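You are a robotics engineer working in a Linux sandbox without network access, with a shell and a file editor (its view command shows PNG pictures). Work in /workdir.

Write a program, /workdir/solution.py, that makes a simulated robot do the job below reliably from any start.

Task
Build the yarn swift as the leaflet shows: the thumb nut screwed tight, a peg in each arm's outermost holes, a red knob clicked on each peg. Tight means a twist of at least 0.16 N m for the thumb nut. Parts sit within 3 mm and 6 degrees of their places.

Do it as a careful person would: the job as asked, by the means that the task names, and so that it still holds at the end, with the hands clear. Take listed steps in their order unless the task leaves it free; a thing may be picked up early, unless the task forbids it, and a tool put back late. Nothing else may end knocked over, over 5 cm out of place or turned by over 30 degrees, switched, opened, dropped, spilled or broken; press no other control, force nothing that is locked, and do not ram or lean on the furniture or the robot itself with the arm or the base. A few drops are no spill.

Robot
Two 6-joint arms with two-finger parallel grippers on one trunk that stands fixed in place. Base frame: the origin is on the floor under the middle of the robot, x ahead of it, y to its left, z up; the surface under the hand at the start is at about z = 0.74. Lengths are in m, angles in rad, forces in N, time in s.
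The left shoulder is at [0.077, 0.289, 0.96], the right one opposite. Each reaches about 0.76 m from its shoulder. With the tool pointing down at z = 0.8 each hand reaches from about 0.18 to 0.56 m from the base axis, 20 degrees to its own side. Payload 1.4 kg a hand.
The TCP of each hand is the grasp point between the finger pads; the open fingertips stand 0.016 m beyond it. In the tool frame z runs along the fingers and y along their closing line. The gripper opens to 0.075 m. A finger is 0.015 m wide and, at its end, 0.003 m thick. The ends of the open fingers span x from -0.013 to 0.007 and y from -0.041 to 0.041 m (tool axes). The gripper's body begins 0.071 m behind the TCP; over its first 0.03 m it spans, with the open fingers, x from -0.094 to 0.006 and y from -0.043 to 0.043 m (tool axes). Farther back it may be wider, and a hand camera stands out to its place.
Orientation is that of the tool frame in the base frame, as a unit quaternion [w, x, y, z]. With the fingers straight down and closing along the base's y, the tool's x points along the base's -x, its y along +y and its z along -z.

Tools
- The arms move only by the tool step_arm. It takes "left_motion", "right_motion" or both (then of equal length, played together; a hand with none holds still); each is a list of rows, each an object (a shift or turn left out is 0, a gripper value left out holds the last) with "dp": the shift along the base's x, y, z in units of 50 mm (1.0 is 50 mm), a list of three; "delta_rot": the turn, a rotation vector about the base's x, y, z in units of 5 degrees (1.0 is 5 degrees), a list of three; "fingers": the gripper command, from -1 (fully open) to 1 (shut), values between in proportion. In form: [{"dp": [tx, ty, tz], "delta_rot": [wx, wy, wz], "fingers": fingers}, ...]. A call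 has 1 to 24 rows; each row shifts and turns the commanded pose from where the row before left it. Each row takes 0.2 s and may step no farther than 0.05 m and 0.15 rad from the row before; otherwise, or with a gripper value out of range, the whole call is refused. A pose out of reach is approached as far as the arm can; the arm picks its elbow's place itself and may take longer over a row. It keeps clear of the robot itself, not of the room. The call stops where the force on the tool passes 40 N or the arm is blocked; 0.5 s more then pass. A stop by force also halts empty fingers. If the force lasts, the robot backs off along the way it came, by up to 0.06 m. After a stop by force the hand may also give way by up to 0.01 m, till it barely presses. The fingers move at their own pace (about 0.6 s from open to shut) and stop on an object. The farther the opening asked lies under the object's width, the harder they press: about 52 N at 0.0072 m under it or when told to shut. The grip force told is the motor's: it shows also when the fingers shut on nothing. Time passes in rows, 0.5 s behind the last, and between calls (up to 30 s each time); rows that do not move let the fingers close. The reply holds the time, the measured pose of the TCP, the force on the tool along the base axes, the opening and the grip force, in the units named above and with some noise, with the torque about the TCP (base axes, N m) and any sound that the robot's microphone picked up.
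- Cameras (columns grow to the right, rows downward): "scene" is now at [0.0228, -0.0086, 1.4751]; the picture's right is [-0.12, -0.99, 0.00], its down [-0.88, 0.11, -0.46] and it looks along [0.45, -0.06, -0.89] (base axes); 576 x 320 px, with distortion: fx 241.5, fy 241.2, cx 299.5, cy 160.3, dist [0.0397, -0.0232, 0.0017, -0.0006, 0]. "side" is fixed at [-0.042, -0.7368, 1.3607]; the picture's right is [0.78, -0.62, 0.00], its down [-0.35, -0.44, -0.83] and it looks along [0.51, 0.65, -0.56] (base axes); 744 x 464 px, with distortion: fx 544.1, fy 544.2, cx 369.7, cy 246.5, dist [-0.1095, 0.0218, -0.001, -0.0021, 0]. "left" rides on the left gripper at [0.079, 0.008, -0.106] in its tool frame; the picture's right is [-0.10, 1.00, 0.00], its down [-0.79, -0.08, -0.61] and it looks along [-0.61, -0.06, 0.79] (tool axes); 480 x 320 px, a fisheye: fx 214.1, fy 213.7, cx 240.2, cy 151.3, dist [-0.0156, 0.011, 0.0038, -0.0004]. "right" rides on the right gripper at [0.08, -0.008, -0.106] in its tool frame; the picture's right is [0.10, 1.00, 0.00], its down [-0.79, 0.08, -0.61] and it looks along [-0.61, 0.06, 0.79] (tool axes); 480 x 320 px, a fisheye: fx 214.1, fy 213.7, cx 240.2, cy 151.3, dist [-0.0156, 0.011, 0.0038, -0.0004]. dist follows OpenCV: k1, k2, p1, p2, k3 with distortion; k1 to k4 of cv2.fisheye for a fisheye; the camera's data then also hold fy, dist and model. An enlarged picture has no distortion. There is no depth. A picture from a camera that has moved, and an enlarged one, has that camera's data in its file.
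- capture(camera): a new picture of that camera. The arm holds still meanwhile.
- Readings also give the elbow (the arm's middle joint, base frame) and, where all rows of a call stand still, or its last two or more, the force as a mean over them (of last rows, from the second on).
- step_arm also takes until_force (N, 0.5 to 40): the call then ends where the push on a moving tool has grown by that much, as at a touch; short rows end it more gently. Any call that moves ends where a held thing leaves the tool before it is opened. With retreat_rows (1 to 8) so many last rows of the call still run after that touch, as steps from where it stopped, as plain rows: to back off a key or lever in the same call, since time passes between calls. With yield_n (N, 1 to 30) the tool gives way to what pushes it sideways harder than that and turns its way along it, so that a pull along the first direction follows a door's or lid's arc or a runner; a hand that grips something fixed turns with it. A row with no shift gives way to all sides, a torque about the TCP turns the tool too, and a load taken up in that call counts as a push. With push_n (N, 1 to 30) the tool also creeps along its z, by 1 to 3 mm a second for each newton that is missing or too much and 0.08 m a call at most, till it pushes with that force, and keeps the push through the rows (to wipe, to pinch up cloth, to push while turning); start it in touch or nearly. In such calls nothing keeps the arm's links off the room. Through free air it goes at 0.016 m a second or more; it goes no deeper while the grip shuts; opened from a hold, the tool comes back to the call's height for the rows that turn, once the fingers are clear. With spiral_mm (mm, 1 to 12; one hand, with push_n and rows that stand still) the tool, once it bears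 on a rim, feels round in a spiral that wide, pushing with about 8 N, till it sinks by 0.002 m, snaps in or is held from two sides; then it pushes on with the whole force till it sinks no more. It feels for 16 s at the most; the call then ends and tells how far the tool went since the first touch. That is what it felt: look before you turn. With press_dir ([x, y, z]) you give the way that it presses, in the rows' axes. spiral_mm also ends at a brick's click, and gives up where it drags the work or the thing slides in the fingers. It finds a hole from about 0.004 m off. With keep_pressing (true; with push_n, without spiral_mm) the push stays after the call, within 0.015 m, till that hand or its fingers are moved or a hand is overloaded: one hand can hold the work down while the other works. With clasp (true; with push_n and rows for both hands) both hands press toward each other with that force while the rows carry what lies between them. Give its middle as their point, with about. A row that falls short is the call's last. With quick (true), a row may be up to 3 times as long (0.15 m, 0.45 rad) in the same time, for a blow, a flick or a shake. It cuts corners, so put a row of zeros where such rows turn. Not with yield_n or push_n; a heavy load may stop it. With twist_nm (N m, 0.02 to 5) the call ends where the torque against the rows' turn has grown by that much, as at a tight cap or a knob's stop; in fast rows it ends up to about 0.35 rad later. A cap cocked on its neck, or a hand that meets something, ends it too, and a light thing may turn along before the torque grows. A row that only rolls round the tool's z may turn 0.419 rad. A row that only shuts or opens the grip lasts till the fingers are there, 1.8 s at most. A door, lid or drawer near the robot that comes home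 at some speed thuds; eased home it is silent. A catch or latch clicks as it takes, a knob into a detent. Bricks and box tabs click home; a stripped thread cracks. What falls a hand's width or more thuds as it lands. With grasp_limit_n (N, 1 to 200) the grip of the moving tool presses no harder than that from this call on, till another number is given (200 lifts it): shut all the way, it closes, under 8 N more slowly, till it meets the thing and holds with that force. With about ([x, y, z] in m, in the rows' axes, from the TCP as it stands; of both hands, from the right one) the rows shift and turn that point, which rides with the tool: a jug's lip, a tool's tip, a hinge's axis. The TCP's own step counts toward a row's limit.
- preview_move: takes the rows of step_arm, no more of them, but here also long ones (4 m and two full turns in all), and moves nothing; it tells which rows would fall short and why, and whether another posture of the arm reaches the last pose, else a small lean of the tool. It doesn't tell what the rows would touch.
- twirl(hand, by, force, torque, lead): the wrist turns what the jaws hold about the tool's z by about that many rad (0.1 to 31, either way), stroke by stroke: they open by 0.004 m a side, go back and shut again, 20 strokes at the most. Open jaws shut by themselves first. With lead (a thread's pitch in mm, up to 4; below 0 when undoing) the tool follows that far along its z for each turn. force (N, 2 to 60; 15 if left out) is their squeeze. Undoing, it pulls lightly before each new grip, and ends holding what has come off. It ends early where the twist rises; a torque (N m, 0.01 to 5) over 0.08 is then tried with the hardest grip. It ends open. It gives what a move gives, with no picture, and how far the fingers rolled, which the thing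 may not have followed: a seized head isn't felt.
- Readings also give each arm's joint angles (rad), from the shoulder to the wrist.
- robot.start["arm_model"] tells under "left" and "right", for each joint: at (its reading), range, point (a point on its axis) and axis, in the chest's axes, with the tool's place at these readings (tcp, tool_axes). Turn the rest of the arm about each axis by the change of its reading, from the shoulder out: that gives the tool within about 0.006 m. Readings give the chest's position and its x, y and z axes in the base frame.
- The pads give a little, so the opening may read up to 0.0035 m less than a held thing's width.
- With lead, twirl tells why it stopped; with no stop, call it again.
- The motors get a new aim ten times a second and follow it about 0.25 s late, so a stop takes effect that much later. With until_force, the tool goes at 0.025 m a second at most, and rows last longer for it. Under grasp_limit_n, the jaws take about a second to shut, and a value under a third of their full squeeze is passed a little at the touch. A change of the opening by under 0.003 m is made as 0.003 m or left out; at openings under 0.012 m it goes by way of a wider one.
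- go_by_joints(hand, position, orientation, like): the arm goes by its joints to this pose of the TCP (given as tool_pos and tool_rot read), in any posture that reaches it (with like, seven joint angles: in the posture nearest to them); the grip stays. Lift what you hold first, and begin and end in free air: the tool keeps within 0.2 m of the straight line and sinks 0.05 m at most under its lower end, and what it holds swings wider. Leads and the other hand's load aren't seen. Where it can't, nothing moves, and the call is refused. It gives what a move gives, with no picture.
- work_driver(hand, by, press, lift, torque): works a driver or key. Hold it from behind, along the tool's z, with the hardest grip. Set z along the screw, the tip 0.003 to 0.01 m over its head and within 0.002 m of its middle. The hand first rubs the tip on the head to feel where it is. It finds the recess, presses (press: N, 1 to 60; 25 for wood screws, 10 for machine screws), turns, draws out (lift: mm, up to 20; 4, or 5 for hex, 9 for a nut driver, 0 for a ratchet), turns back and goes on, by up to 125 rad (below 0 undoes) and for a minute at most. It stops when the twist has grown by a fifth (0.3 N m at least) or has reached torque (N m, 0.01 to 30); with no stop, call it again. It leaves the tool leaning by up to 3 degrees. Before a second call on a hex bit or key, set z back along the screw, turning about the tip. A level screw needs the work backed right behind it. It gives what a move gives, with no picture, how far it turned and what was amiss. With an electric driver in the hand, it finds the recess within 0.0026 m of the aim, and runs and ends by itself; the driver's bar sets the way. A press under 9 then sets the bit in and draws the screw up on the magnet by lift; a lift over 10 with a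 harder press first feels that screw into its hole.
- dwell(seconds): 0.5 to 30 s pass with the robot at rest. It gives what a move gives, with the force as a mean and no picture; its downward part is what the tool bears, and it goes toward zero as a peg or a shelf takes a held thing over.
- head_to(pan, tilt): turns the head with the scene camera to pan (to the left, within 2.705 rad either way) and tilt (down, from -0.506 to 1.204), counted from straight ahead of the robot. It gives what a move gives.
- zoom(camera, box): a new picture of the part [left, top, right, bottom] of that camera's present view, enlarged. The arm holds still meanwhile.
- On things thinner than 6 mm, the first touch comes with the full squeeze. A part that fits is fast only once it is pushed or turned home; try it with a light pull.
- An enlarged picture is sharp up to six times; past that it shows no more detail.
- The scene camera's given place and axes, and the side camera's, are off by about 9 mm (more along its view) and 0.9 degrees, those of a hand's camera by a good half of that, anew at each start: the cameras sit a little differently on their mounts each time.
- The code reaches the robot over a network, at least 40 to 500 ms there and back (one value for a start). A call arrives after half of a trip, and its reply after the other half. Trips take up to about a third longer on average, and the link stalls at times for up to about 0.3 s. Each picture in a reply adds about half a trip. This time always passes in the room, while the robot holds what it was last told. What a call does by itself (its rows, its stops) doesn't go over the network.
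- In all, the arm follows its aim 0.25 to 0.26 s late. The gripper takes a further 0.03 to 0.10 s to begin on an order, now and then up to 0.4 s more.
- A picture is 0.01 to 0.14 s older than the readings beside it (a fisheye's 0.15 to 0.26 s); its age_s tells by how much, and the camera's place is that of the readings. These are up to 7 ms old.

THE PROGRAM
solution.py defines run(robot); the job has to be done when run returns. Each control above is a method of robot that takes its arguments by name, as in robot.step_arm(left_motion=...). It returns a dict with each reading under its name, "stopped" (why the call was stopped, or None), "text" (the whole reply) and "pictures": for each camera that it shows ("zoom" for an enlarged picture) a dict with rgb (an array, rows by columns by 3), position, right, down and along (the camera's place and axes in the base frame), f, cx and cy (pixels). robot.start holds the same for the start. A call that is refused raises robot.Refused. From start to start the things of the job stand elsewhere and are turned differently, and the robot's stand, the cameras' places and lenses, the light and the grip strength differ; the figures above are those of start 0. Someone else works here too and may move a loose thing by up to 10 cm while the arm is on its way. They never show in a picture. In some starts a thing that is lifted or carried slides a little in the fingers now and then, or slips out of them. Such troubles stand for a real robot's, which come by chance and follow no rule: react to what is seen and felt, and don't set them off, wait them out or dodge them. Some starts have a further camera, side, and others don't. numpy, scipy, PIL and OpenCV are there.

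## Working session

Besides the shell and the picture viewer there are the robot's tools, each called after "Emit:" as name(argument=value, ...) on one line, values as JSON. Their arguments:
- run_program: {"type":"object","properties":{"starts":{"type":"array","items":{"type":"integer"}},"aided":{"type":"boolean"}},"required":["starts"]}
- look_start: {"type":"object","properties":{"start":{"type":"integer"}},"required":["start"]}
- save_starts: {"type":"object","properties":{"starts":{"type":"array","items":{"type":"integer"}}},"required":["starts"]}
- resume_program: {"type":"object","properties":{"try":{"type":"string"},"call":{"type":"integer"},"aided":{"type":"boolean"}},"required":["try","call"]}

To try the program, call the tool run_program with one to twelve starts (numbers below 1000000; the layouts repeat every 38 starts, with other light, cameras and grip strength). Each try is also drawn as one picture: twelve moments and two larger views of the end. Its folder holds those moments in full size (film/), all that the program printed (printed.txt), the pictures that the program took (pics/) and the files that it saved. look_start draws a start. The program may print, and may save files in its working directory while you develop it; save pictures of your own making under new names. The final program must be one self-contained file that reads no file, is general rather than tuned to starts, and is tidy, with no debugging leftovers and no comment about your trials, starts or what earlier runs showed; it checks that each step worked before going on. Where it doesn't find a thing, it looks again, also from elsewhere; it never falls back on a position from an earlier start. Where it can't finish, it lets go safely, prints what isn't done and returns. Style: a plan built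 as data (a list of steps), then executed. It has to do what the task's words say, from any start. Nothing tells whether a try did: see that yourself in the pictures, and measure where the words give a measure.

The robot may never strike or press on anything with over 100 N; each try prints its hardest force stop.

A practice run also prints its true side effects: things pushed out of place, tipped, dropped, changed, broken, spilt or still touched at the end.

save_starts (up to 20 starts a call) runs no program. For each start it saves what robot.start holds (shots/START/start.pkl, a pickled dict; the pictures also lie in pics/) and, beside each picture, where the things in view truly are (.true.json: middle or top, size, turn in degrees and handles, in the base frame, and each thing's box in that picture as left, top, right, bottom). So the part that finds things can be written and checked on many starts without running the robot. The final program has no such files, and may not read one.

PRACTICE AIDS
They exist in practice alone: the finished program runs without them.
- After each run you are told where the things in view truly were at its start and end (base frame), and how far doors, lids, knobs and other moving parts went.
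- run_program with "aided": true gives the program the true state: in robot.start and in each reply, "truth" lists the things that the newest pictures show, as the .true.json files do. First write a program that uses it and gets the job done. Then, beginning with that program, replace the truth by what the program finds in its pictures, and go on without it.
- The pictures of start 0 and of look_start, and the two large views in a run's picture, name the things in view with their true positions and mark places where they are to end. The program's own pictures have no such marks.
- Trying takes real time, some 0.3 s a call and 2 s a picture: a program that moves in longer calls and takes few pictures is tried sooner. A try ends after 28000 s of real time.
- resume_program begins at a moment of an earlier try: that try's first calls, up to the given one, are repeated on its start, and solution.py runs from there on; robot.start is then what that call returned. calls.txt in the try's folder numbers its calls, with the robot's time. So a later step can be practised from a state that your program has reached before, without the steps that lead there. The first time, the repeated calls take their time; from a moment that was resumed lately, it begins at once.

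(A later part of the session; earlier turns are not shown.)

```bash
cd /workdir && cat src/e_find.py
```

```text
# --------------------------------------------------------------------------- finding the parts

CELL = 2 * MM                                             # the grid of a view from above
GRID = np.mgrid[-0.22:0.24:CELL, -0.5:0.5:CELL, 0:1].transpose(1, 2, 3, 0)[:, :, 0]
BARS = ("foot", "cross foot", "lower arm", "upper arm")
ALIKE = (BARS, ("washer",), ("peg",), ("knob",), ("spacer", "nut"))
# degrees from upright at which a part can rest on a level top
TILTS = {**dict.fromkeys(BARS, (0, 90)), "foot": (0,), "spacer": (0, 90), "washer": (0,),
         "nut": (0, 90, 180), "peg": (90, 0), "knob": (0, 90, 125, 160)}
LEVELS = {"foot": 0.018, "lower arm": 0.076}              # tops of the swift that a part can fall on


def on_top(body, shift=4.0, yaw=3.0):
    """How the pose of a thing that rests on something may differ from what is known of it."""
    turns = 15 if body.rolls else [0.01, 0.01, yaw * (4 if body.toppled == 1 else 1)]
    return carry_over(spread([shift, shift, 0.02], turns), shifted(body.T, -body.middle))


def posed(kind, middle, yaw, tilt):
    """A part about a middle, with its axis leant by some degrees toward a yaw."""
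    R = turn(Z * yaw) @ turn(Y * tilt * DEG) @ turn(Z * np.pi / 2 * (kind in BARS))
    return Body(kind, pose(middle, R) @ pose(-Z * extent(kind)[1] / 2))


def course(body):
    """The yaw with which posed gives a body's pose; a bar on its side may need the opposite."""
    return yaw_of(body.T) - np.pi / 2 if body.kind in BARS else np.arctan2(body.T[1, 2], body.T[0, 2])


def favour(tones, stuff, behind):
    """How much more like a stuff colours are than like what else would show there."""
    misfits = [np.min([np.linalg.norm((tones - looks[k]) * [1, 1, 0.6], axis=-1) for looks in PALETTE], 0)
               for k in (behind, stuff)]
    return np.subtract(*np.minimum(misfits, 0.45)) * (behind != STUFF.index("unknown"))


def find_board(sight):
    """The pose of the board that best covers the green in the first view."""
    view, cell = sight.views[0], 4 * MM
    grid = np.mgrid[0:0.9:cell, -0.8:0.8:cell, TOP:TOP + 1].transpose(1, 2, 3, 0)[:, :, 0]
    uv = view.project(apply(inv(sight.C), grid))
    green = (read(view.green, uv) - 0.02) * view.shows(uv)
    plan = np.mgrid[-0.32:0.321:cell, -0.48:0.481:cell, 0:1].transpose(1, 2, 3, 0)[:, :, 0]
    best = (0.2, None)
    for yaw in np.arange(-20, 21) * DEG:
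        xy = (plan @ turn(Z * yaw))[..., :2] / MM
        on_mat, on_rack = (((xy > part[:, 0]) & (xy < part[:, 1])).all(-1) for part in (MAT, RACK))
        score = cv2.filter2D(green, -1, (on_mat - 2.0 * on_rack) / on_mat.sum(),
                             borderType=cv2.BORDER_CONSTANT)
        if score.max() > best[0]:
            best = (score.max(), flat(*grid[np.unravel_index(score.argmax(), score.shape)], yaw))
    return best[1]


class Search:
    """Looks for parts in what a sight shows beyond the bodies that are known, other than
    where phantoms turned out not to be. Parts that are astray may have fallen anyhow."""

    def __init__(self, sight, bodies, phantoms=(), astray=False):
        self.sight, self.bodies, self.board = sight, list(bodies), bodies[0]
        self.phantoms, self.astray = phantoms, astray
        self.room = Room([body for body in bodies if not body.carried])

    def spots(self, kind, tilt, level, count):
        """The middles and yaws at which a part's top view best matches the pictures."""
        part, radius = posed(kind, (0, 0, 0), 0, tilt), extent(kind)[0]
        level = level - min(apply(part.T, solid.corners)[:, 2].min() for solid in part.solids)
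        half = 0.19 if kind in BARS else 0.05
        plan = np.mgrid[-half:half + 1e-6:CELL, -half:half + 1e-6:CELL, -3:-2].reshape(3, -1).T
        depth, stuffs, _ = cast([(part, pose(-3 * Z) @ part.T)], unit(plan))
        P = apply(inv(self.sight.C) @ self.board.T,
                  GRID + Z * (level + 3 - np.median(depth[np.isfinite(depth)])))
        depth, behind, _ = (a.reshape(P.shape[:2]) for a in cast(
            self.sight.place(self.bodies), unit(P.reshape(-1, 3))))
        tones, seen = np.zeros(P.shape, np.float32), np.zeros(P.shape[:2], bool)
        for view in self.sight.views:
            uv = view.project(P)
            shown = view.shows(uv) & (P[..., 2] > 0.02)
            tones[shown], seen[shown] = read(view.tones, uv)[shown], True
        seen &= depth > np.linalg.norm(P, axis=-1) - 0.004
        side = int(np.sqrt(len(plan)))
        layers = [(favour(tones, stuff, behind) * seen,
                   np.float32(stuffs == stuff).reshape(side, side) * (3 if STUFF[stuff] == "hole" else 1))
                  for stuff in set(stuffs) - {STUFF.index("unknown")}]
        yaws = np.arange(0, 180, 3) if kind in BARS else np.arange(0, 360, 15) if tilt else [0]
        scores = np.zeros((len(yaws), *seen.shape), np.float32)
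        for score, yaw in zip(scores, yaws):
            spin = cv2.getRotationMatrix2D((side // 2, side // 2), float(yaw), 1)
            for gain, mask in layers:
                score += cv2.filter2D(gain, -1, cv2.warpAffine(mask, spin, (side, side)),
                                      borderType=cv2.BORDER_CONSTANT)
        score, found = scores.max(0), []
        for _ in range(count):
            k = np.unravel_index(score.argmax(), score.shape)
            yaw = yaws[scores[(slice(None), *k)].argmax()] * DEG
            found.append((apply(self.board.T, GRID[k] + Z * level), yaw + yaw_of(self.board.T)))
            away = np.abs((GRID - GRID[k]) @ turn(Z * yaw))
            score[(away[..., 0] < 1.5 * radius) & (away[..., 1] < (half if kind in BARS else 1.5 * radius))] = -np.inf
        return found

    def gain(self, body):
        """By how much the colours are better explained with the body: summed over its
        area in square mm, and on average."""
        M = self.sight.frame(body) @ body.T
        corners = apply(M, np.vstack([solid.corners for solid in body.solids]))
        view = max(self.sight.views, key=lambda v: v.f[0] * v.shows(v.project(corners)).mean() ** 3)
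        low, high = (np.clip(f(view.project(corners), 0), 0, view.size) for f in (np.min, np.max))
        step = max(1, np.sqrt(np.prod(high - low) / 8000))
        uv = np.mgrid[low[0]:high[0] + 1:step, low[1]:high[1] + 1:step].reshape(2, -1).T
        uv = uv[view.shows(uv, 0)]
        if len(uv) < 20:
            return 0.0, 0.0
        rays = view.rays(uv)
        depth, stuff, _ = cast([(body, M)], rays)
        far, behind, _ = cast(self.sight.place([b for b in self.bodies if b is not body]), rays)
        tones = read(view.tones, uv[None])[0]
        shown = depth < far - 0.001
        gains = favour(tones, stuff, behind)[shown]
        return gains @ (step * depth[shown] / view.f[0] / MM) ** 2, gains.sum() / max(len(gains), 20)

    def trial(self, kind, T):
        """A part fitted to the pictures from a pose."""
        body = Body(kind, T)
        body.cov = on_top(body)
        self.sight.fit(self.bodies + [body], [body], (6, 4, 3), camera=False, only=[body])
        body.total, body.mean = self.gain(body)
        body.merit = body.total * (0.3 + body.support) * (0.75 if body.toppled else 1)
        return body

    def rests(self, kind, middle, yaw, tilt):
        """The poses in which a part can rest so that its middle shows about where a point does."""
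        held = [T for T in (self.board.T @ T for T in FIXTURES.get(kind, []))
                if np.linalg.norm((T[:3, 3] - middle)[:2]) < 0.012]
        if held and not tilt:
            return held
        eye, found = self.sight.C[:3, 3], []
        for aside in np.array([(0, 0, 0), X, -X, Y, -Y]) * 0.004:
            point = middle + aside
            for _ in range(3):
                part = self.room.let_down(posed(kind, point, yaw, tilt))
                if abs(part.middle[2] - point[2]) < 0.003:
                    if all(abs(other.middle[2] - part.middle[2]) > 0.003 or other.T[:3, 2] @ part.T[:3, 2] < 0.99
                           for other in found):
                        found.append(part)
                    break
                point = eye + (point - eye) * (part.middle - eye)[2] / (point - eye)[2]
        return [part.T for part in found]

    def resettle(self, body, thorough=False):
        """The best of the ways in which a part can rest about where it seems to be."""
        for thorough in (thorough, False):
            tilts = TILTS[body.kind] if thorough else {tilt_of(body.T) / DEG if body.rolls else 90 * body.toppled,
                                                       *TILTS[body.kind][:1 + (body.kind == "peg")]}
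            turns = np.arange(0, 360, 30 if thorough and body.kind not in BARS else 180) * DEG
            poses = [T for tilt in tilts for more in (turns if tilt % 180 else [0])
                     for T in self.rests(body.kind, body.middle, course(body) + more, tilt)]
            body = max([self.trial(body.kind, T) for T in poses], key=lambda b: b.merit, default=body)
        return body

    def find(self, kinds, sure=0.55):
        """As many of these kinds of parts as the pictures show with that much support."""
        known = len(self.bodies)
        for group in ALIKE:
            wanted = [kind for kind in kinds if kind in group]
            self.accept([self.trial(kind, self.board.T @ T) for kind in set(wanted)
                         for T in FIXTURES.get(kind, [])], wanted, sure)
            while wanted and self.accept(self.trials(wanted), wanted, sure):
                pass
        return self.bodies[known:]

    def trials(self, wanted):
        levels = [0] + [level for kind, level in LEVELS.items() if self.astray and any(
            body.kind == kind and (body.base or kind == "foot") for body in self.bodies)]
        found = []
        for kind in sorted(set(wanted)):
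            tilts = TILTS[kind][:2 if self.astray or kind not in (*BARS, "peg") else 1]
            found += [self.trial(kind, T) for tilt, level in itertools.product(tilts, levels)
                      for spot in self.spots(kind, tilt, level, len(wanted) + 2)
                      for T in self.rests(kind, *spot, tilt)]
        return [self.resettle(body) if self.astray or body.kind not in BARS else body
                for body in found if body.merit > 15]

    def accept(self, trials, wanted, sure):
        count = len(wanted)
        for body in sorted(trials, key=lambda b: -b.merit):
            if (body.kind in wanted and body.support > sure
                    and not any(other.kind == body.kind and np.linalg.norm(other.middle - body.middle) < 0.015
                                for other in self.phantoms)
                    and self.gain(body)[0] > max(0.7 * body.total, 15)):
                wanted.remove(body.kind)
                self.bodies.append(body)
        return len(wanted) < count
```

```bash
cd /workdir && cat src/b_model.py src/f_bench.py
```

```text
# --------------------------------------------------------------------------- the solid model

# stuff: its two hues and its lightness (see features), counted from those of the green mat
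LOOKS = {"mat": (0, 0, 0), "wood": (0.35, -0.11, 0.04), "dark": (0.45, -0.05, -0.15),
         "rim": (0.42, -0.08, -0.15), "steel": (0.17, 0.09, 0.0), "white": (0.19, 0.1, 0.2),
         "brass": (0.3, -0.46, -0.22), "red": (0.95, 0.02, -0.17), "hole": (0.5, -0.2, -0.5),
         "socket": (1.2, 0.03, -0.72), "finger": (0.2, 0.1, -0.33), "shade": (0.45, -0.05, -0.32),
         "light": (0.27, 0.0, -0.05), "unknown": (0, 0, 0)}
GLARE = {"wood": (0.23, -0.04, 0.14), "dark": (0.33, -0.01, 0.0),      # a second look, by the light
         "brass": (0.2, -0.05, 0.2), "steel": (0.17, 0.05, -0.2), "shade": (0.33, -0.01, -0.2),
         "light": (0.0, 0.0, -0.22), "white": (0.22, 0.16, -0.16)}
STUFF = list(LOOKS)
PALETTE = np.array([[LOOKS[s] for s in STUFF], [GLARE.get(s, LOOKS[s]) for s in STUFF]], np.float32)


class Solid:
    """A convex solid of one stuff, given by its corners in mm."""

    def __init__(self, corners, stuff, edges=True):
        corners = np.asarray(corners, float) * MM
        hull = ConvexHull(corners)
        self.stuff, self.hollow = STUFF.index(stuff), stuff in ("hole", "socket")
        self.corners = corners[hull.vertices]
        self.centre = (corners.max(0) + corners.min(0)) / 2
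        self.radius = np.linalg.norm(corners - self.centre, axis=1).max()
        self.planes = np.unique(np.round(hull.equations, 7), axis=0)
        pieces = []
        for face, (simplex, others) in enumerate(zip(hull.simplices, hull.neighbors)):
            for k, other in enumerate(others):
                n, m = hull.equations[face, :3], hull.equations[other, :3]
                if other > face and n @ m < 0.99999:
                    a, b = corners[np.delete(simplex, k)]
                    t = np.linspace(0, 1, int(np.linalg.norm(b - a) / 0.008) + 2)[:, None]
                    line = a + t * (b - a)
                    pieces += [(p, q, n, m) for p, q in zip(line, line[1:])]
        self.pieces = np.array(pieces).reshape(-1, 4, 3)
        ends = self.pieces[:, :2].reshape(-1, 3)
        self.samples = ends[np.unique(np.round(ends / 0.004), axis=0, return_index=True)[1]]
        if not edges:
            self.pieces = self.pieces[:0]

    def hit(self, origin, rays):
        """How far each ray goes before it enters the solid (inf if it never does)."""
        depth = np.full(len(rays), np.inf)
        to_centre = self.centre - origin
        near = np.flatnonzero(to_centre @ to_centre - (rays @ to_centre) ** 2 < self.radius ** 2)
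        slope = rays[near] @ self.planes[:, :3].T
        t = -(self.planes[:, :3] @ origin + self.planes[:, 3]) / np.where(slope == 0, 1e-12, slope)
        enter = np.where(slope < 0, t, -np.inf).max(1)
        leave = np.where(slope >= 0, t, np.inf).min(1)
        inside = (enter < leave) & (enter > 0)
        depth[near[inside]] = enter[inside]
        return depth

    def moved(self, T):
        other = copy.copy(self)
        other.corners, other.centre = apply(T, self.corners), apply(T, self.centre)
        other.samples = apply(T, self.samples)
        normals = self.planes[:, :3] @ T[:3, :3].T
        other.planes = np.c_[normals, self.planes[:, 3] - normals @ T[:3, 3]]
        other.pieces = self.pieces @ T[:3, :3].T + np.outer([1, 1, 0, 0], T[:3, 3])
        return other

    def gap(self, points):
        """A lower bound of each point's distance from the solid; below zero inside it."""
        return (points @ self.planes[:, :3].T + self.planes[:, 3]).max(1)


def box(x, y, z, stuff, edges=True):
    return Solid(list(itertools.product(x, y, z)), stuff, edges)


def lathe(profile, stuff, x=0.0, sides=32, edges=True):
    """A turned solid from (radius, height) pairs."""
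    angles = np.arange(sides) * 2 * np.pi / sides
    grow = 2 / (1 + np.cos(np.pi / sides))
    return Solid([(x + grow * r * np.cos(a), grow * r * np.sin(a), z)
                  for r, z in profile for a in angles], stuff, edges)


def bore(radius, low, high, x=0.0, stuff="hole"):
    """A hole, drawn as a dark disc just under either face."""
    return lathe([(radius, low + 0.8), (radius, high - 0.8)], stuff, x, 20)


def bar(length, stuff, notch_up, holes=()):
    """A half-lapped bar with its origin under its middle."""
    half, lap = length / 2, (0, 9) if notch_up else (9, 18)
    ends = [box((s * NOTCH, s * half), (-15, 15), (0, 18), stuff) for s in (-1, 1)]
    return (ends + [box((-NOTCH, NOTCH), (-15, 15), lap, stuff), bore(4.35, *lap)]
            + [bore(4.35, 0, 18, s * x) for x in holes for s in (-1, 1)])


def finger(side):
    """One finger in the tool's axes, with its inner face at y = 0."""
    def slab(*levels):
        return [(x, side * y, z) for level, z in levels for x, y in level]
    return [Solid(slab(*levels), "finger") for levels in zip(FINGER, FINGER[1:])]


NOTCH = 15.6
HOLES = (100, 130, 160)
FINGER = [([(6.0, 0), (6.0, 2.7), (-6.7, 2.7), (-6.7, 0)], 16.0),
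          ([(6.3, 0.95), (6.3, 7.6), (-30.8, 5.3), (-30.8, 0.95)], -11.5),
          ([(8.0, 4.1), (8.0, 27.5), (-73.6, 12.0), (-73.6, 4.1)], -62.0)]
MAT, STEP = np.array([(-150, 170), (-410, 410)]), 9       # the board's extent and thickness
RACK = np.array([(41, 69), (-390, -210)])
TOP = 0.74 + STEP * MM
# where the board's post and rack hold their parts
FIXTURES = {"washer": [flat(-0.010, 0.190, 0.008)],
            "peg": [flat(0.055, y, 0.003) for y in (-0.233, -0.278, -0.323, -0.368)]}
SHAPES = {
    "board": [box(*MAT, (-1, 0), "mat"), box(*MAT, (-STEP, -1), "rim", edges=False),
              box((-190, 900), (-1200, 1200), (-30, -STEP), "wood", edges=False),
              box(*RACK, (0, 18), "wood"),
              lathe([(3.7, 0), (3.7, 18)], "wood", sides=12).moved(FIXTURES["washer"][0] @ flat(0, 0, -0.008))],
    "foot": bar(250, "dark", True)[:3] + [lathe([(3.85, 9), (3.85, 89.2), (3.05, 90)], "steel", sides=20)],
    "cross foot": bar(250, "dark", False),
    "lower arm": bar(360, "wood", True, HOLES),
    "upper arm": bar(360, "wood", False, HOLES),
    "spacer": [lathe([(19, 0), (20, 1), (20, 7), (16, 13)], "wood"),
               lathe([(16, 12), (16, 22)], "wood"),
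               lathe([(16, 21), (20, 27), (20, 33), (19, 34)], "wood"), bore(4.35, 0, 34)],
    "washer": [lathe([(16.5, 0), (17, 0.5), (17, 5.5), (16.5, 6)], "white")],
    "nut": [lathe([(9, 0), (9, 4.5)], "brass"), bore(4.5, 0, 19),
            lathe([(9, 3.7), (14.2, 6), (14.2, 17), (12.1, 19)], "brass")],
    "peg": [lathe([(2.85, 0), (3.85, 1), (3.85, 15)], "dark", sides=20),
            lathe([(6.85, 15), (6.85, 82)], "dark", sides=24),
            lathe([(3, 82), (3, 88), (2.3, 89)], "dark", sides=16)],
    "knob": [lathe([(11.4, 0), (12, 1), (12, 10), (11.6, 12), (10, 16), (6.5, 19), (2, 20)],
                   "red", sides=24), bore(3.3, 0, 8, stuff="socket")],
    "gripper": [box((-94, 10), (-50, 50), (-100, -63), "finger", edges=False),
                lathe([(36, -210), (36, -100)], "finger", x=-44, sides=12, edges=False)],
    "camera": [box((66, 104), (-22, 22), (-134, -95), "finger", edges=False),
               box((-10, 66), (-14, 14), (-136, -106), "finger", edges=False)],
    "backdrop": [Solid([(x, y, z) for x, z in ((178, -9), (328, 251), (380, -9)) for y in (-235, 235)],
                       "unknown", edges=False),                                         # leaflet
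                 box((-400, 600), (620, 700), (-9, 600), "unknown", edges=False),       # wall
                 box((-400, 180), (572, 700), (130, 185), "unknown", edges=False)],     # window sill
    "screen": [box((-900, 900), (-900, 900), (30, 40), "light", edges=False)],      # behind the fingers
    "platform": [box((-80, 157), (-432, 432), (805, 865), "unknown", edges=False)],
    "trunk": [box((-80, 110), (-355, 355), (865, 1300), "unknown", edges=False)],
}
SHADED = {"peg": [lathe([(6.9, 82.0), (6.9, 82.05)], "shade", sides=24)]}      # while under the hand
FINGERS = {side: finger(side) for side in (1, -1)}


def extent(kind):
    """Half the width, and the height, of a kind of part."""
    return np.vstack([solid.corners for solid in SHAPES[kind]]).max(0)[1:]


def upended(kind):
    return turned(pose(), X * np.pi, Z * extent(kind)[1] / 2)


class Body:
    """A thing with its pose T, in the room or, when carried, in the tool's frame.

    A part that is built in rides on its base and moves with it; home is its place there,
    or in the hand.
    """

    def __init__(self, kind, T, cov=None, carried=False):
        self.kind, self.T, self.cov, self.carried = kind, T, cov, carried
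        self.solids = list(SHAPES[kind])
        self.base, self.home, self.riders = None, None, []
        self.support, self.seen, self.tries, self.slack = 0.0, 0, 0, 1.0

    @property
    def p(self):
        return self.T[:3, 3]

    @property
    def seat(self):
        return self.T if self.base is None else inv(self.base.T) @ self.T

    @property
    def middle(self):
        return apply(self.T, Z * extent(self.kind)[1] / 2)

    @property
    def askew(self):
        return tilt_of(self.T) > 3 * DEG

    @property
    def toppled(self):
        """0 if it stands, 1 if it lies on its side, 2 if it is upside down."""
        return round(tilt_of(self.T) / (90 * DEG))

    @property
    def rolls(self):
        """Whether it is a knob on its dome, which rests at any tilt."""
        return self.kind == "knob" and self.toppled > 0

    @property
    def expected(self):
        return self.seat if self.home is None else spun_like(self.home, self.seat)

    @property
    def chain(self):
        """The body and all that it rides on."""
        return [self] + (self.base.chain if self.base else [])

    @property
    def family(self):
        return [self] + [body for rider in self.riders for body in rider.family]

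    def place(self, T):
        seats = [rider.seat for rider in self.riders]
        self.T = pose(T[:3, 3], squared(T[:3, :3]))
        for rider, seat in zip(self.riders, seats):
            rider.place(self.T @ seat)

    def mount(self, base, seat=None):
        if self.base is not None:
            self.base.riders = [rider for rider in self.base.riders if rider is not self]
        self.base, self.home = base, seat
        if base is not None:
            base.riders = base.riders + [self]
            self.place(base.T @ seat)


def gripper(opening):
    hand = Body("gripper", pose(), spread(5, 0.5), carried=True)
    for side, solids in FINGERS.items():
        hand.solids += [solid.moved(pose(Y * side * opening / 2)) for solid in solids]
    return hand


def hand_solids(opening, load=None):
    solids = gripper(opening).solids + SHAPES["camera"]
    return solids + ([solid.moved(load.T) for solid in load.solids] if load else [])


class Room:
    """The solids of some bodies, to measure gaps from."""

    def __init__(self, bodies):
        self.solids = [solid.moved(body.T) for body in bodies for solid in body.solids
                       if not solid.hollow]
        self.centres = np.array([solid.centre for solid in self.solids])
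        self.radii = np.array([solid.radius for solid in self.solids])

    def gap(self, solids, T, enough=0.03):
        """The smallest gap, up to enough, between the room and solids that stand at T."""
        least, back = enough, inv(T)
        for mine in solids:
            centre = apply(T, mine.centre)
            apart = np.linalg.norm(self.centres - centre, axis=1) - self.radii - mine.radius
            for k in np.flatnonzero(apart < least):
                theirs = self.solids[k]
                if theirs.gap(centre[None])[0] < mine.radius + least:
                    least = min(least, theirs.gap(apply(T, mine.samples)).min(),
                                mine.gap(apply(back, theirs.samples)).min())
        return least

    def hides(self, point, eyes):
        """Whether something stands between a point and each of some eyes."""
        rays = (eyes - point).reshape(-1, 3)
        free = np.min([solid.hit(point, unit(rays)) for solid in self.solids], 0)
        return (free < np.linalg.norm(rays, axis=1)).reshape(eyes.shape[:-1])

    def floor(self, points, below):
        """How high the tops under points are, of the solids that begin below a height."""
        eye = points.mean(0) + 30 * Z
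        rays = unit(points - eye)
        near = np.linalg.norm((self.centres - eye)[:, :2], axis=1) < self.radii + np.ptp(points, axis=0).max()
        depths = [solid.hit(eye, rays) for solid in itertools.compress(self.solids, near)
                  if solid.corners[:, 2].min() < max(below, TOP)]
        return np.maximum(eye[2] + np.min(depths, 0) * rays[:, 2], TOP - STEP * MM)

    def let_down(self, body):
        """Moves a body up or down, and tips it, till it rests with its middle as low as can be."""
        points, tips = np.vstack([solid.samples for solid in body.solids if not solid.hollow]), False
        for most in (0.4, 0.3, 0.2, 0.1, 0):
            P = apply(body.T, points)
            floor = self.floor(P, body.middle[2])
            tips |= np.ptp(floor) > 0.002 and not body.rolls
            if not tips or not most:
                break
            rise, a, b = linprog(X, -np.c_[np.ones(len(P)), (P - body.middle)[:, :2]], P[:, 2] - floor,
                                 bounds=[(None, None), (-most, most), (-most, most)]).x
            body.T = shifted(turned(body.T, np.array([b, -a, 0]), body.middle), Z * rise)
        body.T = shifted(body.T, Z * (floor - P[:, 2]).max())
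        return body

    def wrist_gap(self, arm, q):
        """The smallest gap between the room and the motors of a wrist, over rows of joint angles."""
        motors = arm.chain.links(q + arm.error[:6])[2][:, 3:5].reshape(-1, 3)
        return min(solid.gap(motors).min() for solid in self.solids) - 0.055


# --------------------------------------------------------------------------- looking

KIT = [*BARS, "spacer", "washer", "nut"] + ["peg", "knob"] * 4
# kind: what it goes on, its height there, and how far over that it meets bolt, hole or pin
FITS = {"cross foot": ("foot", 0.0, 0.081), "spacer": ("foot", 0.018, 0.072),
        "washer": ("foot", 0.052, 0.038), "lower arm": ("foot", 0.058, 0.032),
        "upper arm": ("lower arm", 0.0, 0.023), "nut": ("foot", 0.0845, 0.0055),
        "peg": ("arms", 0.003, 0.015), "knob": ("peg", 0.082, 0.007)}
LAPPED = ("cross foot", "upper arm")                      # these drop into their base's notch
TWINS = {"lower arm": "upper arm", "upper arm": "lower arm"}      # alike but for the notch
PADS = np.array([-1, 0, 9]) * MM                          # the middle of the pads, in the tool's axes
IN_HAND = spread([1, 0.5, 1], [0.7, 3, 0.7])               # how a part may sit between the fingers
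PLAY = {"lower arm": spread(0.4, [2, 2, 3]), "upper arm": spread(0.3, 0.7),     # and on its base
        "peg": spread([0.3, 0.3, 1], [1.2, 1.2, 0.1]), "nut": spread([0.4, 0.4, 1.5], 0.1)}


def tally(bodies):
    """The share of their outlines that agreed with the last pictures, and the points on these."""
    seen = sum(body.seen for body in bodies)
    return sum(body.support * body.seen for body in bodies) / max(seen, 1), seen


def zoom_box(lens, P, magnify):
    """The part of a camera's view around a point given in its axes."""
    half = (np.full(2, lens.size[1]) if lens.fisheye else lens.size) / 2 / magnify
    middle = np.clip(lens.project(P), half, lens.size - half)
    return [int(round(v)) for v in (*(middle - half), *(middle + half))]


class Bench:
    """What is known of the things on the table, and the ways to look at them."""

    def __init__(self, robot):
        self.robot = robot
        self.arms = [Arm(robot, hand) for hand in ("left", "right")]
        self.bodies, self.phantoms = [], []
        self.platform, self.trunk = Body("platform", pose()), Body("trunk", pose())
        self.head_error, self.unfound = pose(), None      # how many parts the last survey missed

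    def all(self, kind):
        return [body for body in self.bodies if body.kind == kind]

    def one(self, kind):
        if not self.all(kind):
            raise Setback(f"the {kind} is not to be seen")
        return self.all(kind)[0]

    def built(self, kind):
        return [body for body in self.all(kind) if body.base is not None]

    def loose(self, kind):
        return [body for body in self.all(kind) if body.base is None]

    def seats(self, kind):
        """The empty seats for a kind of part, each as its base and its pose on that."""
        on, z, _ = FITS[kind]
        if kind == "peg":
            seats = [(bar, flat(side * HOLES[-1] * MM, 0, z)) for bar in self.swift()[1:] for side in (1, -1)]
        elif kind == "knob":
            seats = [(peg, flat(0, 0, z)) for peg in self.built("peg")]
        else:
            yaws = range(0, 180, 15) if kind == "lower arm" else [90 * (kind in LAPPED)]
            seats = [(self.one(on), flat(0, 0, z, yaw * DEG)) for yaw in yaws]
        return [(base, seat) for base, seat in seats if not any(
            rider.kind == kind and np.linalg.norm((rider.home - seat)[:2, 3]) < 0.01 for rider in base.riders)]

    def swift(self):
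        """The parts of the swift that can move against each other or the board."""
        return self.all("foot") + self.built("lower arm") + self.built("upper arm")

    def missing(self):
        """The kinds of the parts that are neither on the table nor in a hand."""
        known = self.bodies + [arm.load for arm in self.arms if arm.load]
        return list((Counter(KIT) - Counter(body.kind for body in known)).elements())

    def forget(self, body):
        self.bodies = [other for other in self.bodies if other not in body.family]
        body.mount(None)

    def distrust(self, body):
        self.forget(body)
        self.phantoms.append(body)

    def around(self, arm=None):
        hand = [gripper(arm.opening + 0.001 * arm.shut)] + [arm.load] * bool(arm.load) if arm else []
        return self.bodies + [self.platform] + hand

    def seek(self, sight, bodies, body, span):
        """Searches about for a body that has moved. Feet and arms share the bolt but turn apart."""
        if body.carried:
            most = 8 if body.support > 0.6 else 72
            sight.seek(body, bodies, Y, PADS, np.arange(-most, most + 1, 4) * DEG, 0.014)
            if tilt_of(inv(body.home) @ body.T) > 10 * DEG:
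                body.home = body.T
            return
        rotors = self.built("lower arm") if body in self.swift() else []
        for rotor in rotors:
            rotor.mount(None)
        turns = np.arange(-45, 46, 1.5) * DEG if body.kind in BARS else np.zeros(1)
        sight.seek(body, bodies, Z, body.p, turns, span, max(0.003, span / 20))
        for rotor in rotors:
            foot = self.one("foot")
            foot.place(shifted(foot.T, (body.p - foot.p) * [1, 1, 0]))
            rotor.mount(foot, flat(0, 0, rotor.p[2] - foot.p[2], yaw_of(rotor.T) - yaw_of(foot.T)))

    def adjust(self, sight, bodies, free, span=0.021):
        """Fits the camera and the free bodies; searches about for those that do not agree."""
        def fit():
            for body in free:
                body.cov = (body.slack * (carry_over(IN_HAND, body.T) + spread([0, 0, 3], 0)) if body.carried
                            else PLAY[body.kind] if body.base else on_top(body))
            return sight.fit(bodies, free, (7, 5, 4, 3, 3), only=[b for b in bodies if b.kind != "gripper"])

        agreement, swift = fit(), self.swift()
        for body in sorted(free, key=lambda b: b not in swift[1:]):
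            group = [b for b in body.family if body in swift[1:] or not set(b.chain) & set(swift[1:])]
            support, seen = tally(group)
            enough = (0.97 if len(sight.views) > 1 else 0.6) if body.carried else 0.5
            if seen < 20 or support > enough or body.base and body not in swift[:2]:
                continue
            camera, states = sight.C, [dict(vars(b)) for b in bodies]
            self.seek(sight, bodies, body, span)
            again, (better, shown) = fit(), tally(group)
            if better > support + 0.15 * (1 - support) and better * shown > 0.8 * support * seen + 5:
                agreement = again
            else:
                sight.C = camera
                for other, state in zip(bodies, states):
                    vars(other).update(state)
        return agreement

    def overview(self):
        """Pictures of the head's camera: the whole, and each half of the board enlarged."""
        view = View(self.robot.capture(camera="scene")["pictures"]["scene"])
        sight = Sight([view], view.T @ self.head_error, spread(9, 1))
        board = self.bodies[0].T if self.bodies else find_board(sight)
        if board is None:
            raise Setback("the board is not to be seen")
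        for side in (1, -1):
            corners = list(itertools.product((-0.2, 0.21), (-0.04 * side, 0.46 * side), (0, 0.04)))
            uv = view.project(apply(inv(sight.C) @ board, corners))
            part = zoom_box(view, view.rays([(uv.min(0) + uv.max(0)) / 2])[0],
                            max(1.5, (view.size / np.ptp(uv, axis=0)).min()))
            sight.views.append(View(self.robot.zoom(camera="scene", box=part)["pictures"]["zoom"]))
        if not self.bodies:
            first = [Body("board", board)]
            first += Search(sight, first + [self.platform]).find(BARS, 0.35)
            for body in first:
                body.cov = on_top(body, 15, 2)
            if sight.fit(first + [self.platform], first, (8, 6, 4, 3, 3)) < 0.45:
                raise Setback("the board does not look as it should")
            self.bodies, self.head_error = first[:1], inv(view.T) @ sight.C
        return sight

    def shoot(self, arm, close=None, wide=True, zooms=(2.0,)):
        """Takes the hand camera's whole view and enlarged ones around a point in the room."""
        views = []
        if wide:
            views.append(View(self.robot.capture(camera=arm.hand)["pictures"][arm.hand]))
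        for magnify in zooms if close is not None else ():
            part = zoom_box(arm.lens, apply(inv(arm.T @ arm.mount), close), magnify)
            views.append(View(self.robot.zoom(camera=arm.hand, box=part)["pictures"]["zoom"]))
        moved = arm.since_look()
        return Sight(views, arm.T @ arm.mount, spread(1 + 4 * moved, 0.3 + 1.5 * moved), arm.mount)

    def orient(self, arm, sight):
        """Finds where the camera stands from the room's edges in its whole view."""
        bodies, guess, tries = self.around(arm), sight.C, []
        apart = [body for body in self.bodies if not body.base and not body.riders]
        for span, marks in ((max(2 * np.sqrt(sight.cov[3, 3]), 2 * DEG), self.bodies),
                            (7 * DEG, apart), (12 * DEG, apart)):
            sight.C = guess
            sight.aim(bodies, span, marks)
            agreement = sight.fit(bodies, (), (9, 6, 4), only=marks, start=guess)
            tries.append((min(agreement, 1.5 * tally(apart)[0] + 10 / (1 + tally(apart)[1])), sight.C))
            if tries[-1][0] > 0.45:
                break
        sight.C = max(tries, key=lambda t: t[0])[1]

    def look(self, arm, close=None, free=(), wide=False):
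        """Fits the hand's pose and that of the free bodies to new pictures of its camera."""
        far = arm.since_look() > 0.15
        sight, bodies = self.shoot(arm, close, wide or far or close is None), self.around(arm)
        if far:
            self.orient(arm, sight)
        if self.adjust(sight, bodies, list(free)) < 0.2:
            raise Setback(f"the {arm.hand} camera does not show what it should")
        arm.correct(sight.C @ inv(arm.mount))
        return sight

    def cross_look(self, arm, other, base):
        """Settles, from the other hand's camera, what a hand's own cannot tell: how far off
        the part in that hand is, compared with the base that it is to go on."""
        part, hand = arm.load, Body("gripper", arm.T)
        ray, long = np.r_[unit((inv(part.T) @ arm.mount)[:3, 3]), 0, 0, 0], part.kind in BARS
        twin = Body(part.kind, arm.T @ part.T, np.outer(ray, ray) * (4 * MM) ** 2
                    + carry_over(spread(0.5, [0.5, 4, 0.5]), pose(R=part.T[:3, :3])))
        if long and abs(unit((inv(twin.T) @ other.T @ other.mount)[:2, 3])[1]) > 0.7:
            twin.cov += spread(4 * X, 0)                  # seen broadside, it shows how far along it is
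        hand.solids, far = hand_solids(arm.opening), np.linalg.norm(twin.p - other.T[:3, 3])
        sight = self.shoot(other, twin.p, False, [3.5 * far + 0.5] * long + [min(6, 11 * far + 0.5)])
        sight.cov, bodies = spread(3, 0.3), self.around(other) + [hand, twin]
        sight.aim(bodies, 0.8 * DEG, self.bodies + [twin])
        sight.fit(bodies, [twin], (10, 7, 5, 4, 3, 3), only=[base, twin])
        if all(body.support > 0.55 and body.seen > 8 for body in (base, twin)):
            part.T = part.home = inv(arm.T) @ twin.T
            part.slack = 0.1

    def calibrate(self, arm):
        """Finds how the camera sits on its hand, from the fingers in its view."""
        sight = self.shoot(arm, apply(arm.T, [0, 0, -0.005]), zooms=(1.6,))
        self.orient(arm, sight)
        hand, view = gripper(arm.opening), sight.views[-1]
        bodies, frame = [hand, Body("screen", pose(), carried=True)], sight.frame(hand)
        shifts = np.array([pose(p) for p in itertools.product(np.arange(-20, 21, 2) * MM, repeat=3)])
        outline = Outline(view, sight.place(bodies), [hand], 8)
        hand.home = hand.T = shifts[outline.scan(view, frame @ shifts @ inv(frame), 4.0).argmax()]
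        sight.fit(bodies, [hand], (6, 4, 3, 2), camera=False, only=[hand])
        if hand.support < 0.6:
            raise Setback(f"the {arm.hand} camera does not show its fingers")
        sight.mount = arm.mount = inv(hand.T) @ arm.mount
        arm.correct(sight.C @ inv(arm.mount))
        return sight

    def inspect(self, arm, part):
        """Looks at a loose part from close by, and finds it anew if it is not where it was."""
        before = part.T
        sight = self.look(arm, part.middle, [part], wide=True)
        search = Search(sight, [body for body in self.around(arm) if body is not part], astray=True)
        best = search.trial(part.kind, part.T)
        if part.kind not in BARS:
            best = search.resettle(best)
            if best.support < (0.9 if part.kind == "knob" else 0.78) or best.toppled:
                best = max(best, search.resettle(best, True), key=lambda body: body.merit)
            if best.support < 0.4 or best.total < 15:
                best = max([best] + search.trials([part.kind]), key=lambda body: body.merit)
        elif best.support < 0.85:
            best = max([best, search.resettle(best, True)] + search.trials([part.kind]),
                       key=lambda bar: bar.support * min(bar.seen, 150))
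        if best.support < 0.25 or best.total < 10:
            self.distrust(part)
            raise Setback(f"the {part.kind} is not where it was")
        part.T = spun_like(best.T, before, np.pi if part.kind in BARS else 1e-9)
        if (part.kind in TWINS and not part.toppled and self.loose(TWINS[part.kind])
                and best.support + 0.03 < search.trial(TWINS[part.kind], part.T).support):
            self.bodies = [Body(TWINS[body.kind], body.T) if body.kind in TWINS and not body.base else body
                           for body in self.bodies]
            raise Setback("the two arms were taken for each other")
```

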